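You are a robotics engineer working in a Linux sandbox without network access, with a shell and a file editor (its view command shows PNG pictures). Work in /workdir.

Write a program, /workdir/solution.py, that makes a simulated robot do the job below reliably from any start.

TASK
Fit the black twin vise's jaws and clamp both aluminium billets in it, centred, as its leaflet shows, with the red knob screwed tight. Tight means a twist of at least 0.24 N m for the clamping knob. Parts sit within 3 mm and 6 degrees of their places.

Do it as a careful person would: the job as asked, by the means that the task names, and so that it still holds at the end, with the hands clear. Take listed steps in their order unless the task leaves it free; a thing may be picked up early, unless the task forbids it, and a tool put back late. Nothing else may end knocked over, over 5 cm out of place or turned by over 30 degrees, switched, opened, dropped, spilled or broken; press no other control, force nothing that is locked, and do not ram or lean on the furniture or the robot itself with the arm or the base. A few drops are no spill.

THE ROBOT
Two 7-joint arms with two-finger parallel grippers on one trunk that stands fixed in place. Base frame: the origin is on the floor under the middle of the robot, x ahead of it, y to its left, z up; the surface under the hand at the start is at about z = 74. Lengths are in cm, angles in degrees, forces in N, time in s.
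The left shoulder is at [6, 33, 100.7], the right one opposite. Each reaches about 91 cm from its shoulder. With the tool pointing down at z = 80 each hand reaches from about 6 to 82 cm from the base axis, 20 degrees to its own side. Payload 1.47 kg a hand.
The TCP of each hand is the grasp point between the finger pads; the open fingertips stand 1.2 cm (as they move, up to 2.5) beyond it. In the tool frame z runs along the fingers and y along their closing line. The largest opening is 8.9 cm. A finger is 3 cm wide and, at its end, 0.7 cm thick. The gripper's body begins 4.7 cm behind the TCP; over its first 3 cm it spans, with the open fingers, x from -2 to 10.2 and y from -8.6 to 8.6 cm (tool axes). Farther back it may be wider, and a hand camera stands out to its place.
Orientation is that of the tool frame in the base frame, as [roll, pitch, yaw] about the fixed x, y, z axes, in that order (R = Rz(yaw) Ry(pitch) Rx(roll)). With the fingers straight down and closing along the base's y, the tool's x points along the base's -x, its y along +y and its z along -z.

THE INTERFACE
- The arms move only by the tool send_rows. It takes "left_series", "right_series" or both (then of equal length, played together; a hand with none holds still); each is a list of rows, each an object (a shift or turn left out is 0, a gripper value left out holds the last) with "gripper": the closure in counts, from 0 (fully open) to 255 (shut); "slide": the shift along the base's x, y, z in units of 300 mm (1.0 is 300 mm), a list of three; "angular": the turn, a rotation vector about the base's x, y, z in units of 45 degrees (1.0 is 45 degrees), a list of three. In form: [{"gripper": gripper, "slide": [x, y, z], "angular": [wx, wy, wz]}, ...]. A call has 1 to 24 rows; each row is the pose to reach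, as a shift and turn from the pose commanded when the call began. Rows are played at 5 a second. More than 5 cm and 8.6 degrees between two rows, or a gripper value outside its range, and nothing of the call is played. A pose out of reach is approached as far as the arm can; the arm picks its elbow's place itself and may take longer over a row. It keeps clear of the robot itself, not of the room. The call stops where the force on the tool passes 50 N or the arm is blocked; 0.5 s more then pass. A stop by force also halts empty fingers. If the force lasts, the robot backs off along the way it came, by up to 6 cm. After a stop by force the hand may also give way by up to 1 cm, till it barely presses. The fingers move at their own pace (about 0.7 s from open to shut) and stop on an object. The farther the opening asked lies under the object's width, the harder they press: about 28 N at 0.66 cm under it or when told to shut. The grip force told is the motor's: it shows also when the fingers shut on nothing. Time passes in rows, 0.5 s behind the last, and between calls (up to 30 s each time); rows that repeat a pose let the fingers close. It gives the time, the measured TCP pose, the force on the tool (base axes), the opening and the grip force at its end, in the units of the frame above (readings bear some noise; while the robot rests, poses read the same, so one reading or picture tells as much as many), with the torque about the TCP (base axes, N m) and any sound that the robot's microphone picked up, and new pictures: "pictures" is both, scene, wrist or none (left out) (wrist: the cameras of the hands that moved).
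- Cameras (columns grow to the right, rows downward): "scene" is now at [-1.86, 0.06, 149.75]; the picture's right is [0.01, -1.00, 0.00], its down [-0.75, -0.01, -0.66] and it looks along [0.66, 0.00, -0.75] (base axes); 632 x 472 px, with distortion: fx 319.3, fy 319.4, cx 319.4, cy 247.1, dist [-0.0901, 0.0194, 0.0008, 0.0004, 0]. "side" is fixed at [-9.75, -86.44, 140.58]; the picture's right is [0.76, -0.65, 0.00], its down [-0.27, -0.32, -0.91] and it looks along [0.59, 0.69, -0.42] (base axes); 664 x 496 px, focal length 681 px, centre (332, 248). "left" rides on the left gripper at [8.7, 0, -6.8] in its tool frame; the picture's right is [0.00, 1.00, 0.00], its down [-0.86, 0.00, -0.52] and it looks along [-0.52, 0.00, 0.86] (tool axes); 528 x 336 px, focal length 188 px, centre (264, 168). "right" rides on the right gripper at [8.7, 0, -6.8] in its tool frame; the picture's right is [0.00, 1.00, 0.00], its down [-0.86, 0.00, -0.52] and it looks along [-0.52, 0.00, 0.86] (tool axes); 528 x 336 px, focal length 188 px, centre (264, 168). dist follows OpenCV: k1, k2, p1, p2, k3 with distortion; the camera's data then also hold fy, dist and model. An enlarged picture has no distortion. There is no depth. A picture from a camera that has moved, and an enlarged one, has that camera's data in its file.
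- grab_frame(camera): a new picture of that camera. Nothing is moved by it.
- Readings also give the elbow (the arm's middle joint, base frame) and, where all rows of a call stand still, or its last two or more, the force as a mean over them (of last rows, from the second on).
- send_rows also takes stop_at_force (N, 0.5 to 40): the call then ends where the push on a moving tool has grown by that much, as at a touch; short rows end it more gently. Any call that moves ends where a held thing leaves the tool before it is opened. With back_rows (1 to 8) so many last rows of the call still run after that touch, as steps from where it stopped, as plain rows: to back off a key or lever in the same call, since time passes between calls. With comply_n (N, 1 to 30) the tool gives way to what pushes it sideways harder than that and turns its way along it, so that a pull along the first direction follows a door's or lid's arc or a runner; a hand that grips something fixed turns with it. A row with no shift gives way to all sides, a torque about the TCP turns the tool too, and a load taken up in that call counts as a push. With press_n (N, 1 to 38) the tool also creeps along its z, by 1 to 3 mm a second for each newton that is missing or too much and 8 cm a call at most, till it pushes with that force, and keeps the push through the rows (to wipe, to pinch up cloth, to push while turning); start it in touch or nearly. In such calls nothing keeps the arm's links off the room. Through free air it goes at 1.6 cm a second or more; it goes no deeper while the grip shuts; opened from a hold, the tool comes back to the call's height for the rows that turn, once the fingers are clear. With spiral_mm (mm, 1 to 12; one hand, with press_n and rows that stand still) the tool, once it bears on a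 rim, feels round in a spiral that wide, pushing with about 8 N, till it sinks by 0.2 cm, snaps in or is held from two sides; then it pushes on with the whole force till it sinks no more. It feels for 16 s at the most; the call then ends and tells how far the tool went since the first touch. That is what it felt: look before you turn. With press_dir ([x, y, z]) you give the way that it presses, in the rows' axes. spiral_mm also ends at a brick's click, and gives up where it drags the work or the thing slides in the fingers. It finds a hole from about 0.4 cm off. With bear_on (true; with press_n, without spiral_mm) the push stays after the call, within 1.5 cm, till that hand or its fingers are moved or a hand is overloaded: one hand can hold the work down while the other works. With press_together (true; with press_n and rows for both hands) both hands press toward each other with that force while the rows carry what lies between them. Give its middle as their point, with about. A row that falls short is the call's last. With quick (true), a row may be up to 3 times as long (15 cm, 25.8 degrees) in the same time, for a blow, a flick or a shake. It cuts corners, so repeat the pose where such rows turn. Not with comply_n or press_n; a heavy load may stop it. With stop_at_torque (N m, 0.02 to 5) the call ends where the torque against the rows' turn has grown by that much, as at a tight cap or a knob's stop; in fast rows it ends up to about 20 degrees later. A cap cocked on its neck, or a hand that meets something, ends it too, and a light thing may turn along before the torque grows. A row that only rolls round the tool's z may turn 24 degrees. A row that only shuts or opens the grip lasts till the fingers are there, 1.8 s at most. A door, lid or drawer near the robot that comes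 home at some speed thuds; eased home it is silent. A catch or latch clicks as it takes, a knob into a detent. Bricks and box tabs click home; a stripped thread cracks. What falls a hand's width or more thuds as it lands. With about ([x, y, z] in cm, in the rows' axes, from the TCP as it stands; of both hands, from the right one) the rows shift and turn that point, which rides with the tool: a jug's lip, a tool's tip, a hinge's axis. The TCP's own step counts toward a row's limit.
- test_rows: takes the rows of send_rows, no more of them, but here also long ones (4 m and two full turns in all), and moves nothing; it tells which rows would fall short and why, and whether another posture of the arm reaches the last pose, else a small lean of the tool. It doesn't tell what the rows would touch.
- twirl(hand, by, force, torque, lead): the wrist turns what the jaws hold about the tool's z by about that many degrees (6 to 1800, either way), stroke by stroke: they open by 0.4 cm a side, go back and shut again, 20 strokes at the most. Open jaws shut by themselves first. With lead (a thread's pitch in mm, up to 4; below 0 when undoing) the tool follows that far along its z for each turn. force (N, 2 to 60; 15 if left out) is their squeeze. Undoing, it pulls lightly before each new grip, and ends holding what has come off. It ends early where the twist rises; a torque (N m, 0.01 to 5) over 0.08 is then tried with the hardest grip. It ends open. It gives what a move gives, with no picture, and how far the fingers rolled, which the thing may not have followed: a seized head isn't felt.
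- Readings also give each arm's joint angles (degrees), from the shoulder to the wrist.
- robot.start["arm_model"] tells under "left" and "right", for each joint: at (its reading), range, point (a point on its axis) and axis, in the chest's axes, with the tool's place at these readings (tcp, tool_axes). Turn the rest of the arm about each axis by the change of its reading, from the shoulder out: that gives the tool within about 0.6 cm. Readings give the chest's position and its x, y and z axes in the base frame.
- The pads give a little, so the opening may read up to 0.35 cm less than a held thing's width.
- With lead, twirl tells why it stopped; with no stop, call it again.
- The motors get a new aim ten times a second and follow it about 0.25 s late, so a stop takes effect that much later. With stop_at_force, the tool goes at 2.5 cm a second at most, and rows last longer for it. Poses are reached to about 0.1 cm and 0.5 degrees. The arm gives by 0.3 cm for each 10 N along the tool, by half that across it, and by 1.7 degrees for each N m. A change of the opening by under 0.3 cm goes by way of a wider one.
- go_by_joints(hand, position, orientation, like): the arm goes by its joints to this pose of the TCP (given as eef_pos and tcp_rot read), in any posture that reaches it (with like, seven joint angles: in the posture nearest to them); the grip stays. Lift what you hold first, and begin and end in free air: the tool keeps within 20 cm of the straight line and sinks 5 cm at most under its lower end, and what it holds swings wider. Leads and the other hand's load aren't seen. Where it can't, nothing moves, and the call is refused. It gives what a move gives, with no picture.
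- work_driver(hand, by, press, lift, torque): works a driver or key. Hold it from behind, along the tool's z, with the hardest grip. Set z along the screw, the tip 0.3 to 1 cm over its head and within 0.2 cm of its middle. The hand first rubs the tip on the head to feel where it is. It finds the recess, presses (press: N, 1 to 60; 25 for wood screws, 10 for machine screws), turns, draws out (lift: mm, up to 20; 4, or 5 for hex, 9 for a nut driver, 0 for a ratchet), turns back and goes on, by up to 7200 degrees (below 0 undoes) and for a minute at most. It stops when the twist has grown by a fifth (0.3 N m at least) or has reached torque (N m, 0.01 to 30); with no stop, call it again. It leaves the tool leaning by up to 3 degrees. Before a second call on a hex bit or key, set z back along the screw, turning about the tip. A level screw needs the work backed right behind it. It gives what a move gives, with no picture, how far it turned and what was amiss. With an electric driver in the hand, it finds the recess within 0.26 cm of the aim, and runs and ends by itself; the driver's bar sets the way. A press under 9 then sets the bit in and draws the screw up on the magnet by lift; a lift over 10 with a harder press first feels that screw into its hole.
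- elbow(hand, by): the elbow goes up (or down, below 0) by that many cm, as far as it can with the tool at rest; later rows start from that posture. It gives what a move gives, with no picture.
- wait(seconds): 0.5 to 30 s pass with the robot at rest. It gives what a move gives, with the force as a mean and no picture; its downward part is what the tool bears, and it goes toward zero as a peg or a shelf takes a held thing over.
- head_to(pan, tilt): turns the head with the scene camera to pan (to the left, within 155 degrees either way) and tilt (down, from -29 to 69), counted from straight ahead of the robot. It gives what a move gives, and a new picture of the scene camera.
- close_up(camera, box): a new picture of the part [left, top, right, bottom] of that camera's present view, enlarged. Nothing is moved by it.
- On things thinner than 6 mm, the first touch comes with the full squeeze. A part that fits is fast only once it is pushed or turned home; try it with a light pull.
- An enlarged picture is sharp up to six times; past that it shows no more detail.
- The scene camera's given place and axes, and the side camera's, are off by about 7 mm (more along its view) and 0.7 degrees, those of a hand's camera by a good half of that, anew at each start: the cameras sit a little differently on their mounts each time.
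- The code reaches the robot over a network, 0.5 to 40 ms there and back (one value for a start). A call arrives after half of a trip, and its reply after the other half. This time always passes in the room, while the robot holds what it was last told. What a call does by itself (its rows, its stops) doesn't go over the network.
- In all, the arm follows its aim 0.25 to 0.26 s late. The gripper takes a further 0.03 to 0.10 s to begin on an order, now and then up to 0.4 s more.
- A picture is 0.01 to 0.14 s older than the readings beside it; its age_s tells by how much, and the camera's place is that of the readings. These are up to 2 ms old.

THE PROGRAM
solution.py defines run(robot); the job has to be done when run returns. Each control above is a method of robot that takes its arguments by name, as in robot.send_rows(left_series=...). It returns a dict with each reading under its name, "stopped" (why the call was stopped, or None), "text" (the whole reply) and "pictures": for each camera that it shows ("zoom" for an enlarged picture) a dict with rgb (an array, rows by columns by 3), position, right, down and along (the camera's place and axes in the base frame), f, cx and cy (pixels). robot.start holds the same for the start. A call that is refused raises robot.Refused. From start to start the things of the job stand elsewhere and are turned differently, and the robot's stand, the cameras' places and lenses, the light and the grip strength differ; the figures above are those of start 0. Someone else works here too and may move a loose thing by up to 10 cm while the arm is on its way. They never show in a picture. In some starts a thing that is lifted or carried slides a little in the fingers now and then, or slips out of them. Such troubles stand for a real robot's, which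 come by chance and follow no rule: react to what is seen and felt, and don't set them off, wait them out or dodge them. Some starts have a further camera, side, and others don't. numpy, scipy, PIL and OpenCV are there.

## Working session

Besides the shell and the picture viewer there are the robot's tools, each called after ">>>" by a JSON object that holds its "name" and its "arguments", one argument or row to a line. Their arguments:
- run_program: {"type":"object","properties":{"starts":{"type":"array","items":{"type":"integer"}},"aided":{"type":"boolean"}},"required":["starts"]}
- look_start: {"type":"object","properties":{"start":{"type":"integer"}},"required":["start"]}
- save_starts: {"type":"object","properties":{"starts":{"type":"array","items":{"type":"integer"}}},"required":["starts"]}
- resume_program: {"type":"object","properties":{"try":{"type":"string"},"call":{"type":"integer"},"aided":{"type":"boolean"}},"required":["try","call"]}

Start 0 reads:
t: 0.0
left_eef_pos: [35.67, 16.14, 111.34]
left_tcp_rot: [180.0, 0.0, 180.0]
left_wrist_force: [0.7, 0.7, -0.2]
left_torque: [0.03, 0.02, 0.01]
left_finger_gap: 8.88
left_gripper_force: 0.1
left_joint angles: [62.2, -28.8, -23.5, 117.2, -11.1, 89.5, -138.6]
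left_elbow: [3.56, 42.81, 128.42]
right_eef_pos: [37.17, -12.26, 109.81]
right_tcp_rot: [180.0, 0.0, 180.0]
right_wrist_force: [0.0, -0.5, -0.2]
right_torque: [0.03, 0.02, 0.0]
right_finger_gap: 8.87
right_gripper_force: 0.0
right_joint angles: [58.5, -21.3, -19.8, 115.2, -7.1, 85.1, -139.5]
right_elbow: [4.34, -39.06, 129.82]
chest position: [0.0, 0.01, 100.71]
chest axes: [[1.0, 0.0, 0.0], [0.0, 1.0, 0.0], [0.0, 0.0, 1.0]]
head pan, tilt: [0.4, 48.9]
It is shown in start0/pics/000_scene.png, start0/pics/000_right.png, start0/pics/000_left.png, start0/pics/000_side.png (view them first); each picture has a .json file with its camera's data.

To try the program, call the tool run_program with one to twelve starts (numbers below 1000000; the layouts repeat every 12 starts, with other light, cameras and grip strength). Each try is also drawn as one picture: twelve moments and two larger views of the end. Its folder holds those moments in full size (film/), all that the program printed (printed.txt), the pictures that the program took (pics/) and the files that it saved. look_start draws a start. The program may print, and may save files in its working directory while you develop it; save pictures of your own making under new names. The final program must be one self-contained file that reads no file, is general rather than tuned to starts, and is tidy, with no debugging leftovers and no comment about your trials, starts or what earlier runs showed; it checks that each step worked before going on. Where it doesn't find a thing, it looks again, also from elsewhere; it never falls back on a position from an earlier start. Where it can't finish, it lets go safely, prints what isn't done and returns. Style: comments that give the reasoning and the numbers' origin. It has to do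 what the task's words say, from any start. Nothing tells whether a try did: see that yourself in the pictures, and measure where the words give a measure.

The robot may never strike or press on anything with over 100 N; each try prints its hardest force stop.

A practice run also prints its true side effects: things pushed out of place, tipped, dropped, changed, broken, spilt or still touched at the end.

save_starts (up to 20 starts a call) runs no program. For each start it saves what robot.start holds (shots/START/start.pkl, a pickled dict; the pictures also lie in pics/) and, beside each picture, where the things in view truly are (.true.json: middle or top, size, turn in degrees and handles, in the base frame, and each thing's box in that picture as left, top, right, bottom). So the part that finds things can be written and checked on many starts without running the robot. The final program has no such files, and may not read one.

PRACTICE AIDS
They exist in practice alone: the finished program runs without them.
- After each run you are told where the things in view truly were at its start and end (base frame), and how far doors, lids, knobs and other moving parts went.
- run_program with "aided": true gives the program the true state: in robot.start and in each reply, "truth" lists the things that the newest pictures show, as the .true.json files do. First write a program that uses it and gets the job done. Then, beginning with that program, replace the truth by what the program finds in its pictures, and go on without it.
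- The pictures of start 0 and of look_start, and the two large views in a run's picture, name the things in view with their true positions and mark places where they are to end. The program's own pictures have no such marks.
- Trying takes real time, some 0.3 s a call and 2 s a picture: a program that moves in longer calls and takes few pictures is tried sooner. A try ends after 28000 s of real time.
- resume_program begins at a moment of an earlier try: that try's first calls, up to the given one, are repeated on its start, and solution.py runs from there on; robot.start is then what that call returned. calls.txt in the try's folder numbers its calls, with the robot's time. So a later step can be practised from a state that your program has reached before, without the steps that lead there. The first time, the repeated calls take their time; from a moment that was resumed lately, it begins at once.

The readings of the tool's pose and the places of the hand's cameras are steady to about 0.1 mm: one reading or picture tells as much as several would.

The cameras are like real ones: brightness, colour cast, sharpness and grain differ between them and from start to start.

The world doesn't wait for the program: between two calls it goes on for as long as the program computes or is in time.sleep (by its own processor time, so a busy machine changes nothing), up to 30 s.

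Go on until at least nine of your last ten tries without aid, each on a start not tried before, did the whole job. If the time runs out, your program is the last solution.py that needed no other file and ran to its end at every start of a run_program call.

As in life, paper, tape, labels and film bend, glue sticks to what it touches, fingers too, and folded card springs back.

```bash
cd /workdir; ls -laR . | head -60; for f in start0/pics/*.json; do echo $f; cat $f; echo; done; nproc; free -g
```

```text
.:
total 16
drwxr-xr-x  4 agent agent 4096 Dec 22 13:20 .
drwxr-xr-x 22 root  root  4096 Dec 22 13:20 ..
drwxr-xr-x  2 agent agent 4096 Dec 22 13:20 pics
drwxr-xr-x  3 agent agent 4096 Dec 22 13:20 start0

./pics:
total 8
drwxr-xr-x 2 agent agent 4096 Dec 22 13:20 .
drwxr-xr-x 4 agent agent 4096 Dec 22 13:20 ..

./start0:
total 12
drwxr-xr-x 3 agent agent 4096 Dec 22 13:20 .
drwxr-xr-x 4 agent agent 4096 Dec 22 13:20 ..
drwxr-xr-x 2 agent agent 4096 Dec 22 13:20 pics

./start0/pics:
total 1284
drwxr-xr-x 2 agent agent   4096 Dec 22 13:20 .
drwxr-xr-x 3 agent agent   4096 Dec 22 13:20 ..
-rw-r--r-- 1 agent agent    194 Jan  1  1970 000_left.json
-rw-r--r-- 1 agent agent 213282 Jan  1  1970 000_left.png
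-rw-r--r-- 1 agent agent    195 Jan  1  1970 000_right.json
-rw-r--r-- 1 agent agent 251516 Jan  1  1970 000_right.png
-rw-r--r-- 1 agent agent    270 Jan  1  1970 000_scene.json
-rw-r--r-- 1 agent agent 355471 Jan  1  1970 000_scene.png
-rw-r--r-- 1 agent agent    196 Jan  1  1970 000_side.json
-rw-r--r-- 1 agent agent 461375 Jan  1  1970 000_side.png
start0/pics/000_left.json
{"position": [27.07, 16.26, 118.16], "right": [-0.0008, 1.0, -0.001], "down": [0.8558, 0.0012, 0.5174], "along": [0.5174, -0.0004, -0.8558], "f": 187.7, "cx": 264.0, "cy": 168.0, "age_s": 0.107}
start0/pics/000_right.json
{"position": [28.66, -12.3, 116.63], "right": [-0.0009, 1.0, -0.0013], "down": [0.8556, 0.0014, 0.5176], "along": [0.5176, -0.0007, -0.8556], "f": 187.7, "cx": 264.0, "cy": 168.0, "age_s": 0.109}
start0/pics/000_scene.json
{"position": [-1.86, 0.06, 149.75], "right": [0.0074, -1.0, 0.0], "down": [-0.7536, -0.0056, -0.6573], "along": [0.6573, 0.0048, -0.7536], "f": 319.3, "cx": 319.4, "cy": 247.1, "fy": 319.4, "dist": [-0.0901, 0.0194, 0.0008, 0.0004, 0], "model": "radial", "age_s": 0.103}
start0/pics/000_side.json
{"position": [-9.75, -86.44, 140.58], "right": [0.7635, -0.6457, 0.0], "down": [-0.2702, -0.3195, -0.9082], "along": [0.5865, 0.6935, -0.4185], "f": 681.4, "cx": 332.0, "cy": 248.0, "age_s": 0.12}
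2
               total        used        free      shared  buff/cache   available
Mem:               3           0           3           0           0           3
Swap:              0           0           0
```

View /workdir/start0/pics/000_scene.png

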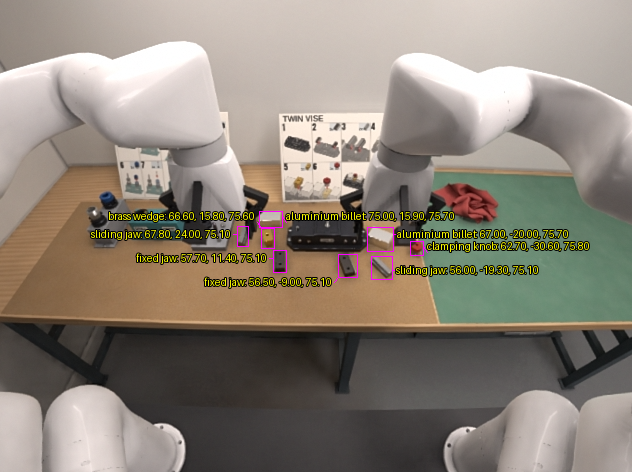

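View /workdir/start0/pics/000_right.png

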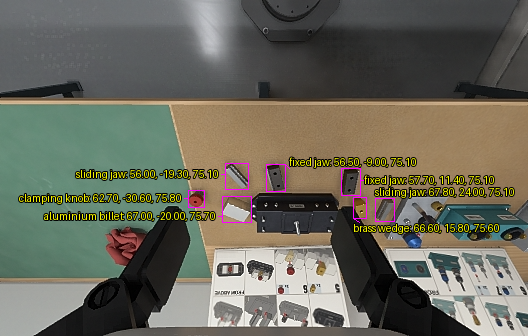

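View /workdir/start0/pics/000_left.png

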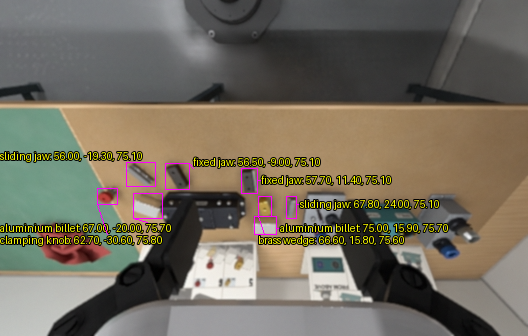

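View /workdir/start0/pics/000_side.png

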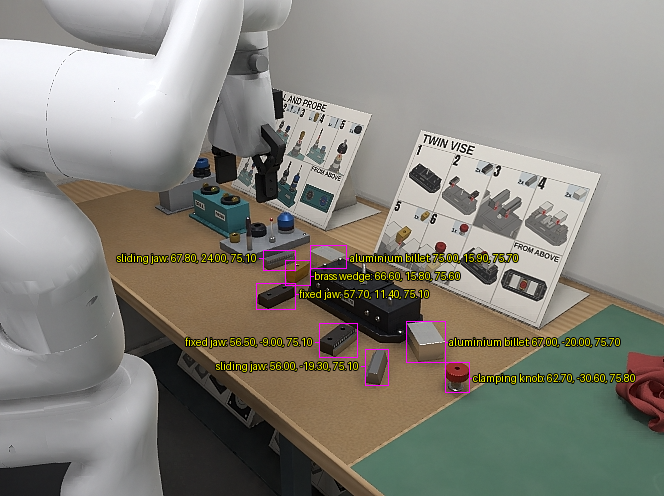

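```bash
cd /workdir; cat > solution.py <<'EOF'
import numpy as np, pickle
from PIL import Image
def run(robot):
    s = robot.start
    print({k:(v if k not in('pictures',) else list(v)) for k,v in s.items()})
    rows=lambda d:[{"slide":[d[0]*i/8/30,d[1]*i/8/30,d[2]*i/8/30]} for i in range(1,9)]
    r=robot.send_rows(left_series=rows([0,25,0]),right_series=rows([0,-28,0]),pictures="both")
    print(r['text'])
    r=robot.close_up(camera="scene",box=[275,105,420,213])
    print(r['text'], {k:v for k,v in r['pictures']['zoom'].items() if k!='rgb'}, r['pictures']['zoom']['rgb'].shape)
    r=robot.close_up(camera="side",box=[370,125,610,335])
    for b in ([400,135,500,225],[470,150,590,250],[375,195,480,290],[455,225,570,320]):
        r=robot.close_up(camera="side",box=b)
    r=robot.close_up(camera="side",box=[245,235,365,325])
    r=robot.close_up(camera="side",box=[295,255,425,350])
    r=robot.close_up(camera="side",box=[310,305,480,405])
    r=robot.close_up(camera="scene",box=[225,195,330,285])
    r=robot.close_up(camera="scene",box=[325,195,430,285])
    r=robot.close_up(camera="scene",box=[275,195,380,275])
EOF
```

```text
(no output)
```

>>> {"name": "run_program", "arguments": {
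  "starts": [0],
  "aided": true
}}

```text
start 0: the program ran to its end; ended at 2 s after 13 calls; force stops 0; side effects: none; picture: runs/001_start0/film.png
truly, at the start (base frame, cm): fixed jaw middle [57.7, 11.4, 75.1], turned -85.0 degrees; sliding jaw middle [67.8, 24.0, 75.1], turned -93.0 degrees; aluminium billet middle [75.0, 15.9, 75.7], turned 1.0 degrees; fixed jaw middle [56.5, -9.0, 75.1], turned 105.0 degrees; sliding jaw middle [56.0, -19.3, 75.1], turned 125.0 degrees; aluminium billet middle [67.0, -20.0, 75.7], turned -29.0 degrees; brass wedge middle [66.6, 15.8, 75.6], turned -74.0 degrees; clamping knob middle [62.7, -30.6, 75.8], turned -90.0 degrees
truly, at the end (base frame, cm): fixed jaw middle [57.7, 11.4, 75.1], turned -85.0 degrees; sliding jaw middle [67.8, 24.0, 75.1], turned -93.0 degrees; aluminium billet middle [75.0, 15.9, 75.7], turned 1.0 degrees; fixed jaw middle [56.5, -9.0, 75.1], turned 105.0 degrees; sliding jaw middle [56.0, -19.3, 75.1], turned 125.0 degrees; aluminium billet middle [67.0, -20.0, 75.7], turned -29.0 degrees; brass wedge middle [66.6, 15.8, 75.6], turned -74.0 degrees; clamping knob middle [62.7, -30.6, 75.8], turned -90.0 degrees; twist drill middle [64.9, 31.0, 79.2], turned -90.0 degrees
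175.0, 175.0], [-116.0, 118.0], [-175.0, 175.0], [-3.0, 181.0], [-175.0, 175.0], [-95.0, 178.0], [-175.0, 175.0]], 'point': [[6.0, 33.0, 0.0], [6.0, 33.0, 0.0], [-0.58, 45.47, 25.68], [3.24, 42.72, 28.0], [29.98, 21.16, 35.33], [29.98, 21.16, 35.33], [35.68, 16.14, 25.62]], 'axis': [[0.0, 0.0, -1.0], [0.8843, 0.467, 0.0], [0.2247, -0.4255, -0.8766], [0.6473, 0.7376, -0.1921], [-0.7506, 0.6607, 0.0082], [0.6608, 0.7506, 0.0], [0.0001, 0.0, 1.0]], 'slides': [False, False, False, False, False, False, False], 'tcp': [35.68, 16.14, 10.64], 'tool_axes': [[-1.0, 0.0, 0.0001], [0.0, 1.0, 0.0], [-0.0001, 0.0, -1.0]]}, 'right': {'at': [58.48, -21.33, -19.82, 115.16, -7.11, 85.05, -139.46], 'range': [[-175.0, 175.0], [-116.0, 118.0], [-175.0, 175.0], [-3.0, 181.0], [-175.0, 175.0], [-95.0, 178.0], [-175.0, 175.0]], 'point': [[6.0, -33.0, 0.0], [6.0, -33.0, 0.0], [0.43, -42.08, 27.29], [4.35, -39.09, 29.09], [31.41, -17.21, 33.8], [31.41, -17.21, 33.8], [37.19, -12.27, 24.1]], 'axis': [[0.0, 0.0, 1.0], [-0.8524, 0.5229, 0.0], [-0.1902, -0.31, 0.9315], [-0.6368, 0.7611, 0.1233], [0.7571, 0.6475, -0.0863], [-0.65, 0.76, -0.0001], [0.0001, -0.0001, -1.0]], 'slides': [False, False, False, False, False, False, False], 'tcp': [37.19, -12.27, 9.12], 'tool_axes': [[-1.0, 0.0, 0.0], [0.0, 1.0, -0.0001], [0.0001, -0.0001, -1.0]]}}}
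t: 2.1
left_eef_pos: [35.62, 41.14, 111.19]
left_tcp_rot: [-179.8, 0.0, 179.9]
left_wrist_force: [-0.4, -0.1, -0.2]
left_torque: [0.02, 0.02, 0.01]
left_finger_gap: 8.88
left_gripper_force: 0.0
left_joint angles: [51.0, -48.8, -38.4, 120.3, -28.2, 100.2, -162.0]
left_elbow: [-3.52, 50.29, 123.18]
right_eef_pos: [37.23, -40.27, 109.9]
right_tcp_rot: [179.8, 0.0, -179.9]
right_wrist_force: [0.1, 0.7, 0.2]
right_torque: [0.02, -0.03, -0.03]
right_finger_gap: 8.87
right_gripper_force: 0.0
right_joint angles: [45.0, -42.6, -37.4, 121.7, -24.1, 94.0, -166.2]
right_elbow: [-3.97, -47.11, 125.07]
left joints allow a turn about the tool's z of: [60.0, -360.0]
right joints allow a turn about the tool's z of: [360.0, -60.0]
chest position: [0.0, 0.01, 100.71]
chest axes: [[1.0, 0.0, 0.0], [0.0, 1.0, -0.0001], [0.0, 0.0001, 1.0]]
head pan, tilt: [0.4, 48.9]
4.22 times; it has an f, cx and cy of its own {'position': array([-1.8700e+00,  7.0000e-02,  1.4975e+02]), 'right': array([ 0.0074, -1.    ,  0.    ]), 'down': array([-0.7536, -0.0056, -0.6573]), 'along': array([ 0.6573,  0.0048, -0.7536]), 'f': 1348.0, 'cx': 193.4, 'cy': 616.3, 'age_s': 0.092} (472, 632, 3)
```

>>> {"name": "save_starts", "arguments": {
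  "starts": [0,1,2,3,4,5,6,7,8,9,10,11]
}}

```text
shots/0: start.pkl, pics/000_scene.true.json, pics/000_right.true.json, pics/000_left.true.json, pics/000_side.true.json
shots/1: start.pkl, pics/000_scene.true.json, pics/000_right.true.json, pics/000_left.true.json, pics/000_side.true.json
shots/2: start.pkl, pics/000_scene.true.json, pics/000_right.true.json, pics/000_left.true.json, pics/000_side.true.json
shots/3: start.pkl, pics/000_scene.true.json, pics/000_right.true.json, pics/000_left.true.json, pics/000_side.true.json
shots/4: start.pkl, pics/000_scene.true.json, pics/000_right.true.json, pics/000_left.true.json, pics/000_side.true.json
shots/5: start.pkl, pics/000_scene.true.json, pics/000_right.true.json, pics/000_left.true.json, pics/000_side.true.json
shots/6: start.pkl, pics/000_scene.true.json, pics/000_right.true.json, pics/000_left.true.json, pics/000_side.true.json
shots/7: start.pkl, pics/000_scene.true.json, pics/000_right.true.json, pics/000_left.true.json, pics/000_side.true.json
shots/8: start.pkl, pics/000_scene.true.json, pics/000_right.true.json, pics/000_left.true.json, pics/000_side.true.json
shots/9: start.pkl, pics/000_scene.true.json, pics/000_right.true.json, pics/000_left.true.json, pics/000_side.true.json
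shots/10: start.pkl, pics/000_scene.true.json, pics/000_right.true.json, pics/000_left.true.json, pics/000_side.true.json
shots/11: start.pkl, pics/000_scene.true.json, pics/000_right.true.json, pics/000_left.true.json, pics/000_side.true.json
```

```bash
cd /workdir; ls -R runs/001_start0 shots/0; head -c 6000 runs/001_start0/printed.txt; echo; cat shots/0/pics/000_scene.true.json; cat runs/001_start0/calls.txt
```

```text
runs/001_start0:
calls.txt
film
film.png
pics
printed.txt
solution.py

runs/001_start0/film:
00_0s.png
01_0s.png
02_0s.png
03_2s.png
04_2s.png
05_2s.png
06_2s.png
07_2s.png
08_2s.png
09_2s.png
10_2s.png
11_2s.png

runs/001_start0/pics:
000_left.json
000_left.png
000_right.json
000_right.png
000_scene.json
000_scene.png
000_side.json
000_side.png
001_left.json
001_left.png
001_right.json
001_right.png
001_scene.json
001_scene.png
002_zoom.json
002_zoom.png
003_zoom.json
003_zoom.png
004_zoom.json
004_zoom.png
005_zoom.json
005_zoom.png
006_zoom.json
006_zoom.png
007_zoom.json
007_zoom.png
008_zoom.json
008_zoom.png
009_zoom.json
009_zoom.png
010_zoom.json
010_zoom.png
011_zoom.json
011_zoom.png
012_zoom.json
012_zoom.png
013_zoom.json
013_zoom.png

shots/0:
pics
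start.pkl

shots/0/pics:
000_left.json
000_left.png
000_left.true.json
000_right.json
000_right.png
000_right.true.json
000_scene.json
000_scene.png
000_scene.true.json
000_side.json
000_side.png
000_side.true.json
{'stopped': None, 'text': 't: 0.0\nleft_eef_pos: [35.67, 16.14, 111.34]\nleft_tcp_rot: [180.0, 0.0, 180.0]\nleft_wrist_force: [0.7, 0.7, -0.2]\nleft_torque: [0.03, 0.02, 0.01]\nleft_finger_gap: 8.88\nleft_gripper_force: 0.1\nleft_joint angles: [62.2, -28.8, -23.5, 117.2, -11.1, 89.5, -138.6]\nleft_elbow: [3.56, 42.81, 128.42]\nright_eef_pos: [37.17, -12.26, 109.81]\nright_tcp_rot: [180.0, 0.0, 180.0]\nright_wrist_force: [0.0, -0.5, -0.2]\nright_torque: [0.03, 0.02, 0.0]\nright_finger_gap: 8.87\nright_gripper_force: 0.0\nright_joint angles: [58.5, -21.3, -19.8, 115.2, -7.1, 85.1, -139.5]\nright_elbow: [4.34, -39.06, 129.82]\nchest position: [0.0, 0.01, 100.71]\nchest axes: [[1.0, 0.0, 0.0], [0.0, 1.0, 0.0], [0.0, 0.0, 1.0]]\nhead pan, tilt: [0.4, 48.9]', 't': 0.0, 'left_eef_pos': [35.67, 16.14, 111.34], 'left_tcp_rot': [180.0, 0.0, 180.0], 'left_wrist_force': [0.7, 0.7, -0.2], 'left_torque': [0.03, 0.02, 0.01], 'left_finger_gap': 8.88, 'left_gripper_force': 0.1, 'left_joint angles': [62.2, -28.8, -23.5, 117.2, -11.1, 89.5, -138.6], 'left_elbow': [3.56, 42.81, 128.42], 'right_eef_pos': [37.17, -12.26, 109.81], 'right_tcp_rot': [180.0, 0.0, 180.0], 'right_wrist_force': [0.0, -0.5, -0.2], 'right_torque': [0.03, 0.02, 0.0], 'right_finger_gap': 8.87, 'right_gripper_force': 0.0, 'right_joint angles': [58.5, -21.3, -19.8, 115.2, -7.1, 85.1, -139.5], 'right_elbow': [4.34, -39.06, 129.82], 'chest position': [0.0, 0.01, 100.71], 'chest axes': [[1.0, 0.0, 0.0], [0.0, 1.0, 0.0], [0.0, 0.0, 1.0]], 'head pan, tilt': [0.4, 48.9], 'truth': [{'name': 'fixed jaw', 'centre': [57.7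, 11.4, 75.1], 'size': [3.6, 7.0, 2.2], 'yaw': -85.0, 'tilt': 0, 'foot_top_z': [74.0, 76.2]}, {'name': 'sliding jaw', 'centre': [67.8, 24.0, 75.1], 'size': [2.5, 7.0, 2.2], 'yaw': -93.0, 'tilt': 0, 'foot_top_z': [74.0, 76.2]}, {'name': 'aluminium billet', 'centre': [75.0, 15.9, 75.7], 'size': [4.5, 7.0, 3.5], 'yaw': 1.0, 'tilt': 0, 'foot_top_z': [74.0, 77.5]}, {'name': 'fixed jaw', 'centre': [56.5, -9.0, 75.1], 'size': [3.6, 7.0, 2.2], 'yaw': 105.0, 'tilt': 0, 'foot_top_z': [74.0, 76.2]}, {'name': 'sliding jaw', 'centre': [56.0, -19.3, 75.1], 'size': [2.5, 7.0, 2.2], 'yaw': 125.0, 'tilt': 0, 'foot_top_z': [74.0, 76.2]}, {'name': 'aluminium billet', 'centre': [67.0, -20.0, 75.7], 'size': [4.5, 7.0, 3.5], 'yaw': -29.0, 'tilt': 0, 'foot_top_z': [74.0, 77.5]}, {'name': 'brass wedge', 'centre': [66.6, 15.8, 75.6], 'size': [2.8, 5.0, 3.2], 'yaw': -74.0, 'tilt': 0, 'foot_top_z': [74.0, 77.2]}, {'name': 'clamping knob', 'centre': [62.7, -30.6, 75.8], 'size': [3.5, 3.5, 3.7], 'yaw': -90.0, 'tilt': 0, 'foot_top_z': [74.0, 77.7]}], 'pictures': ['scene', 'right', 'left', 'side'], 'arm_model': {'left': {'at': [62.16, -28.77, -23.53, 117.2, -11.08, 89.54, -138.64], 'range': [[-175.0, 175.0], [-116.0, 118.0], [-175.0, 175.0], [-3.0, 181.0], [-175.0, 175.0], [-95.0, 178.0], [-175.0, 175.0]], 'point': [[6.0, 33.0, 0.0], [6.0, 33.0, 0.0], [-0.58, 45.47, 25.68], [3.24, 42.72, 28.0], [29.98, 21.16, 35.33], [29.98, 21.16, 35.33], [35.68, 16.14, 25.62]], 'axis': [[0.0, 0.0, -1.0], [0.8843, 0.467, 0.0], [0.2247, -0.4255, -0.8766], [0.6473, 0.7376, -0.1921], [-0.7506, 0.6607, 0.0082], [0.6608, 0.7506, 0.0], [0.0001, 0.0, 1.0]], 'slides': [False, False, False, False, False, False, False], 'tcp': [35.68, 16.14, 10.64], 'tool_axes': [[-1.0, 0.0, 0.0001], [0.0, 1.0, 0.0], [-0.0001, 0.0, -1.0]]}, 'right':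 {'at': [58.48, -21.33, -19.82, 115.16, -7.11, 85.05, -139.46], 'range': [[-175.0, 175.0], [-116.0, 118.0], [-175.0, 175.0], [-3.0, 181.0], [-175.0, 175.0], [-95.0, 178.0], [-175.0, 175.0]], 'point': [[6.0, -33.0, 0.0], [6.0, -33.0, 0.0], [0.43, -42.08, 27.29], [4.35, -39.09, 29.09], [31.41, -17.21, 33.8], [31.41, -17.21, 33.8], [37.19, -12.27, 24.1]], 'axis': [[0.0, 0.0, 1.0], [-0.8524, 0.5229, 0.0], [-0.1902, -0.31, 0.9315], [-0.6368, 0.7611, 0.1233], [0.7571, 0.6475, -0.0863], [-0.65, 0.76, -0.0001], [0.0001, -0.0001, -1.0]], 'slides': [False, False, False, False, False, False, False], 'tcp': [37.19, -12.27, 9.12], 'tool_axes': [[-1.0, 0.0, 0.0], [0.0, 1.0, -0.0001], [0.0001, -0.0001, -1.0]]}}}
t: 2.1
left_eef_pos: [35.62, 41.14, 111.19]
left_tcp_rot: [-179.8, 0.0, 179.9]
left_wrist_force: [-0.4, -0.1, -0.2]
left_torque: [0.02, 0.02, 0.01]
left_finger_gap: 8.88
left_gripper_force: 0.0
left_joint angles: [51.0, -48.8, -38.4, 120.3, -28.2, 100.2, -162.0]
left_elbow: [-3.52, 50.29, 123.18]
right_eef_pos: [37.23, -40.27, 109.9]
right_tcp_rot: [179.8, 0.0, -179.9]
right_wrist_force: [0.1, 0.7, 0.2]
right_torque: [0.02, -0.03, -0.03]
right_finger_gap: 8.87
right_gripper_force: 0.0
right_joint angles: [45.0, -42.6, -37.4, 121.7, -24.1, 94.0, -166.2]
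right_elbow: [-3.97, -47.11, 125.07]
left joints allow a turn about the tool's z of: [60.0, -360.0]
right joints allow a turn about the tool's z of: [360.0, -60.0]
chest position: [0.0, 0.01, 100.71]
chest axes: [[1.0, 0.0, 0.0], [0.0, 1.0, -0.0001], [0.0, 0.0001, 1.0]]
head pan, tilt: [0.4, 48.9]
4.22 times; it has an f, cx and cy of its own {'position': array([-1.8700e+00,  7.0000e-02,  1.4975e+02]), 'right': array([ 0.0074, -1.    ,  0.    ]), 'down': array([-0.7536, -0.0056, -0.6573]), 'along': array([ 0.6573,  0.0048, -0.7536]), 'f': 1348.0, 'cx': 193.4, 'cy': 616.3, 'age_s': 0.092} (472, 632, 3)

{"time_s": 0.0, "things": [{"name": "fixed jaw", "centre": [57.7, 11.4, 75.1], "size": [3.6, 7.0, 2.2], "yaw": -85.0, "tilt": 0, "foot_top_z": [74.0, 76.2], "box": [273, 250, 286, 272]}, {"name": "sliding jaw", "centre": [67.8, 24.0, 75.1], "size": [2.5, 7.0, 2.2], "yaw": -93.0, "tilt": 0, "foot_top_z": [74.0, 76.2], "box": [237, 226, 248, 246]}, {"name": "aluminium billet", "centre": [75.0, 15.9, 75.7], "size": [4.5, 7.0, 3.5], "yaw": 1.0, "tilt": 0, "foot_top_z": [74.0, 77.5], "box": [259, 211, 282, 227]}, {"name": "fixed jaw", "centre": [56.5, -9.0, 75.1], "size": [3.6, 7.0, 2.2], "yaw": 105.0, "tilt": 0, "foot_top_z": [74.0, 76.2], "box": [338, 254, 357, 277]}, {"name": "sliding jaw", "centre": [56.0, -19.3, 75.1], "size": [2.5, 7.0, 2.2], "yaw": 125.0, "tilt": 0, "foot_top_z": [74.0, 76.2], "box": [371, 256, 392, 279]}, {"name": "aluminium billet", "centre": [67.0, -20.0, 75.7], "size": [4.5, 7.0, 3.5], "yaw": -29.0, "tilt": 0, "foot_top_z": [74.0, 77.5], "box": [367, 227, 393, 251]}, {"name": "brass wedge", "centre": [66.6, 15.8, 75.6], "size": [2.8, 5.0, 3.2], "yaw": -74.0, "tilt": 0, "foot_top_z": [74.0, 77.2], "box": [261, 228, 274, 248]}, {"name": "clamping knob",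 "centre": [62.7, -30.6, 75.8], "size": [3.5, 3.5, 3.7], "yaw": -90.0, "tilt": 0, "foot_top_z": [74.0, 77.7], "box": [410, 241, 423, 255]}]}1 2.1 s send_rows
2 2.2 s close_up
3 2.2 s close_up
4 2.2 s close_up
5 2.2 s close_up
6 2.2 s close_up
7 2.2 s close_up
8 2.2 s close_up
9 2.2 s close_up
10 2.2 s close_up
11 2.3 s close_up
12 2.3 s close_up
13 2.3 s close_up
```

View /workdir/runs/001_start0/film.png

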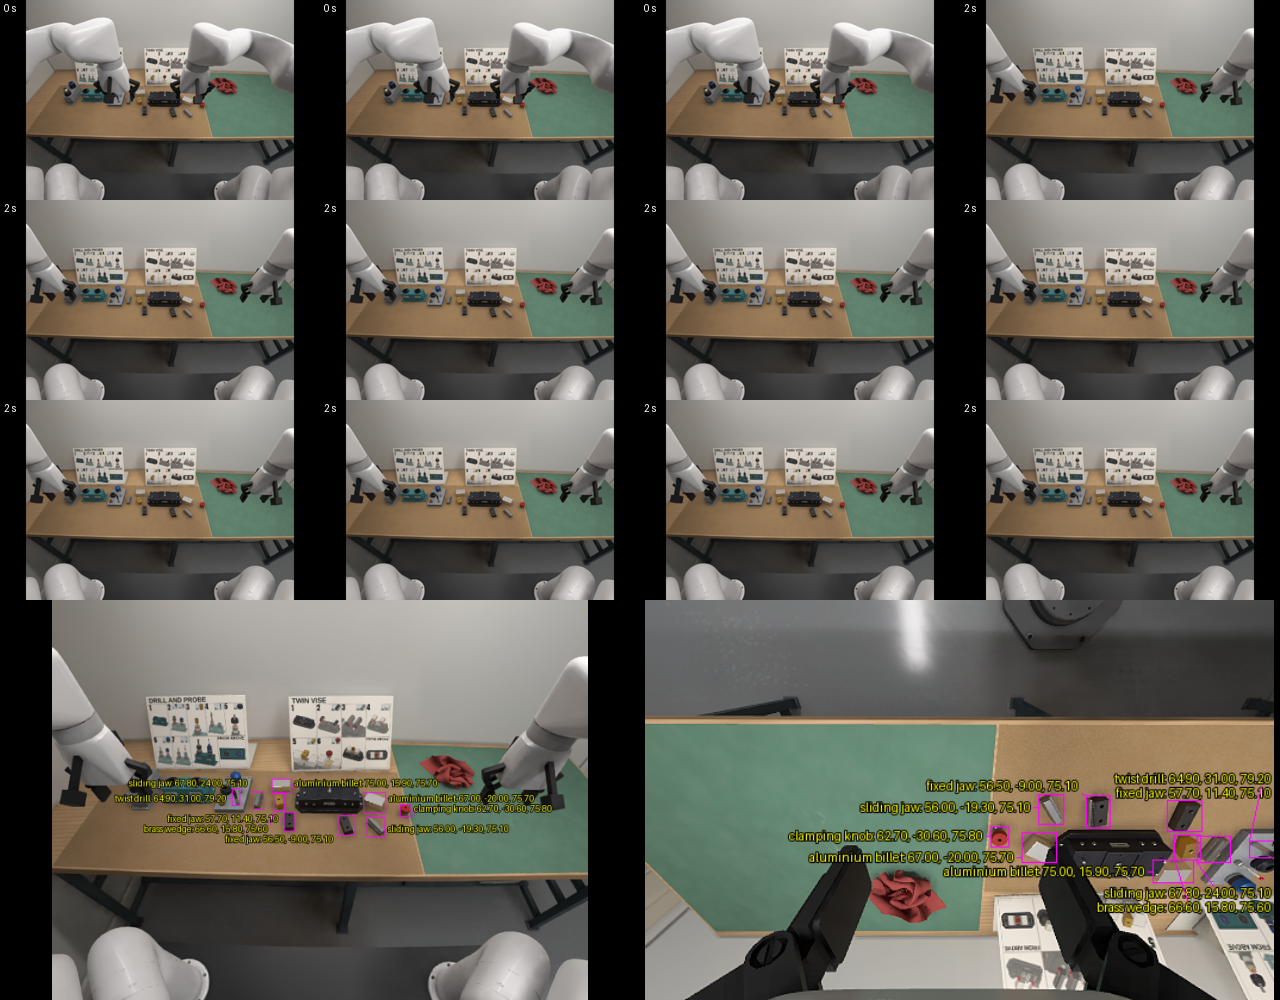

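```bash
cd /workdir; mkdir -p tools v; cat > tools/mont.py <<'EOF'
import sys
from PIL import Image
# mont.py out cols scale files...
out,cols,sc=sys.argv[1],int(sys.argv[2]),float(sys.argv[3])
ims=[Image.open(f).convert('RGB') for f in sys.argv[4:]]
ims=[i.resize((int(i.width*sc),int(i.height*sc)),Image.LANCZOS) for i in ims]
w=max(i.width for i in ims);h=max(i.height for i in ims)
M=Image.new('RGB',(w*cols,h*((len(ims)+cols-1)//cols)))
for k,i in enumerate(ims): M.paste(i,((k%cols)*w,(k//cols)*h))
M.save(out)
EOF
P=runs/001_start0/pics; python3 tools/mont.py v/a.png 2 1 $P/00[2-7]_zoom.png; python3 tools/mont.py v/b.png 2 1 $P/00[89]_zoom.png $P/01*_zoom.png; python3 -c "
import sys,numpy,scipy,cv2;print(sys.version,numpy.__version__,scipy.__version__,cv2.__version__)"; pip list 2>/dev/null; which gcc g++ cc
```

```text
3.13.15 (main, Aug  5 2026, 12:25:43) [GCC 15.3.0] 2.3.5 1.16.1 4.12.0which: no gcc in (/usr/local/sbin:/usr/local/bin:/usr/sbin:/usr/bin:/sbin:/bin)
which: no g++ in (/usr/local/sbin:/usr/local/bin:/usr/sbin:/usr/bin:/sbin:/bin)
which: no cc in (/usr/local/sbin:/usr/local/bin:/usr/sbin:/usr/bin:/sbin:/bin)
```

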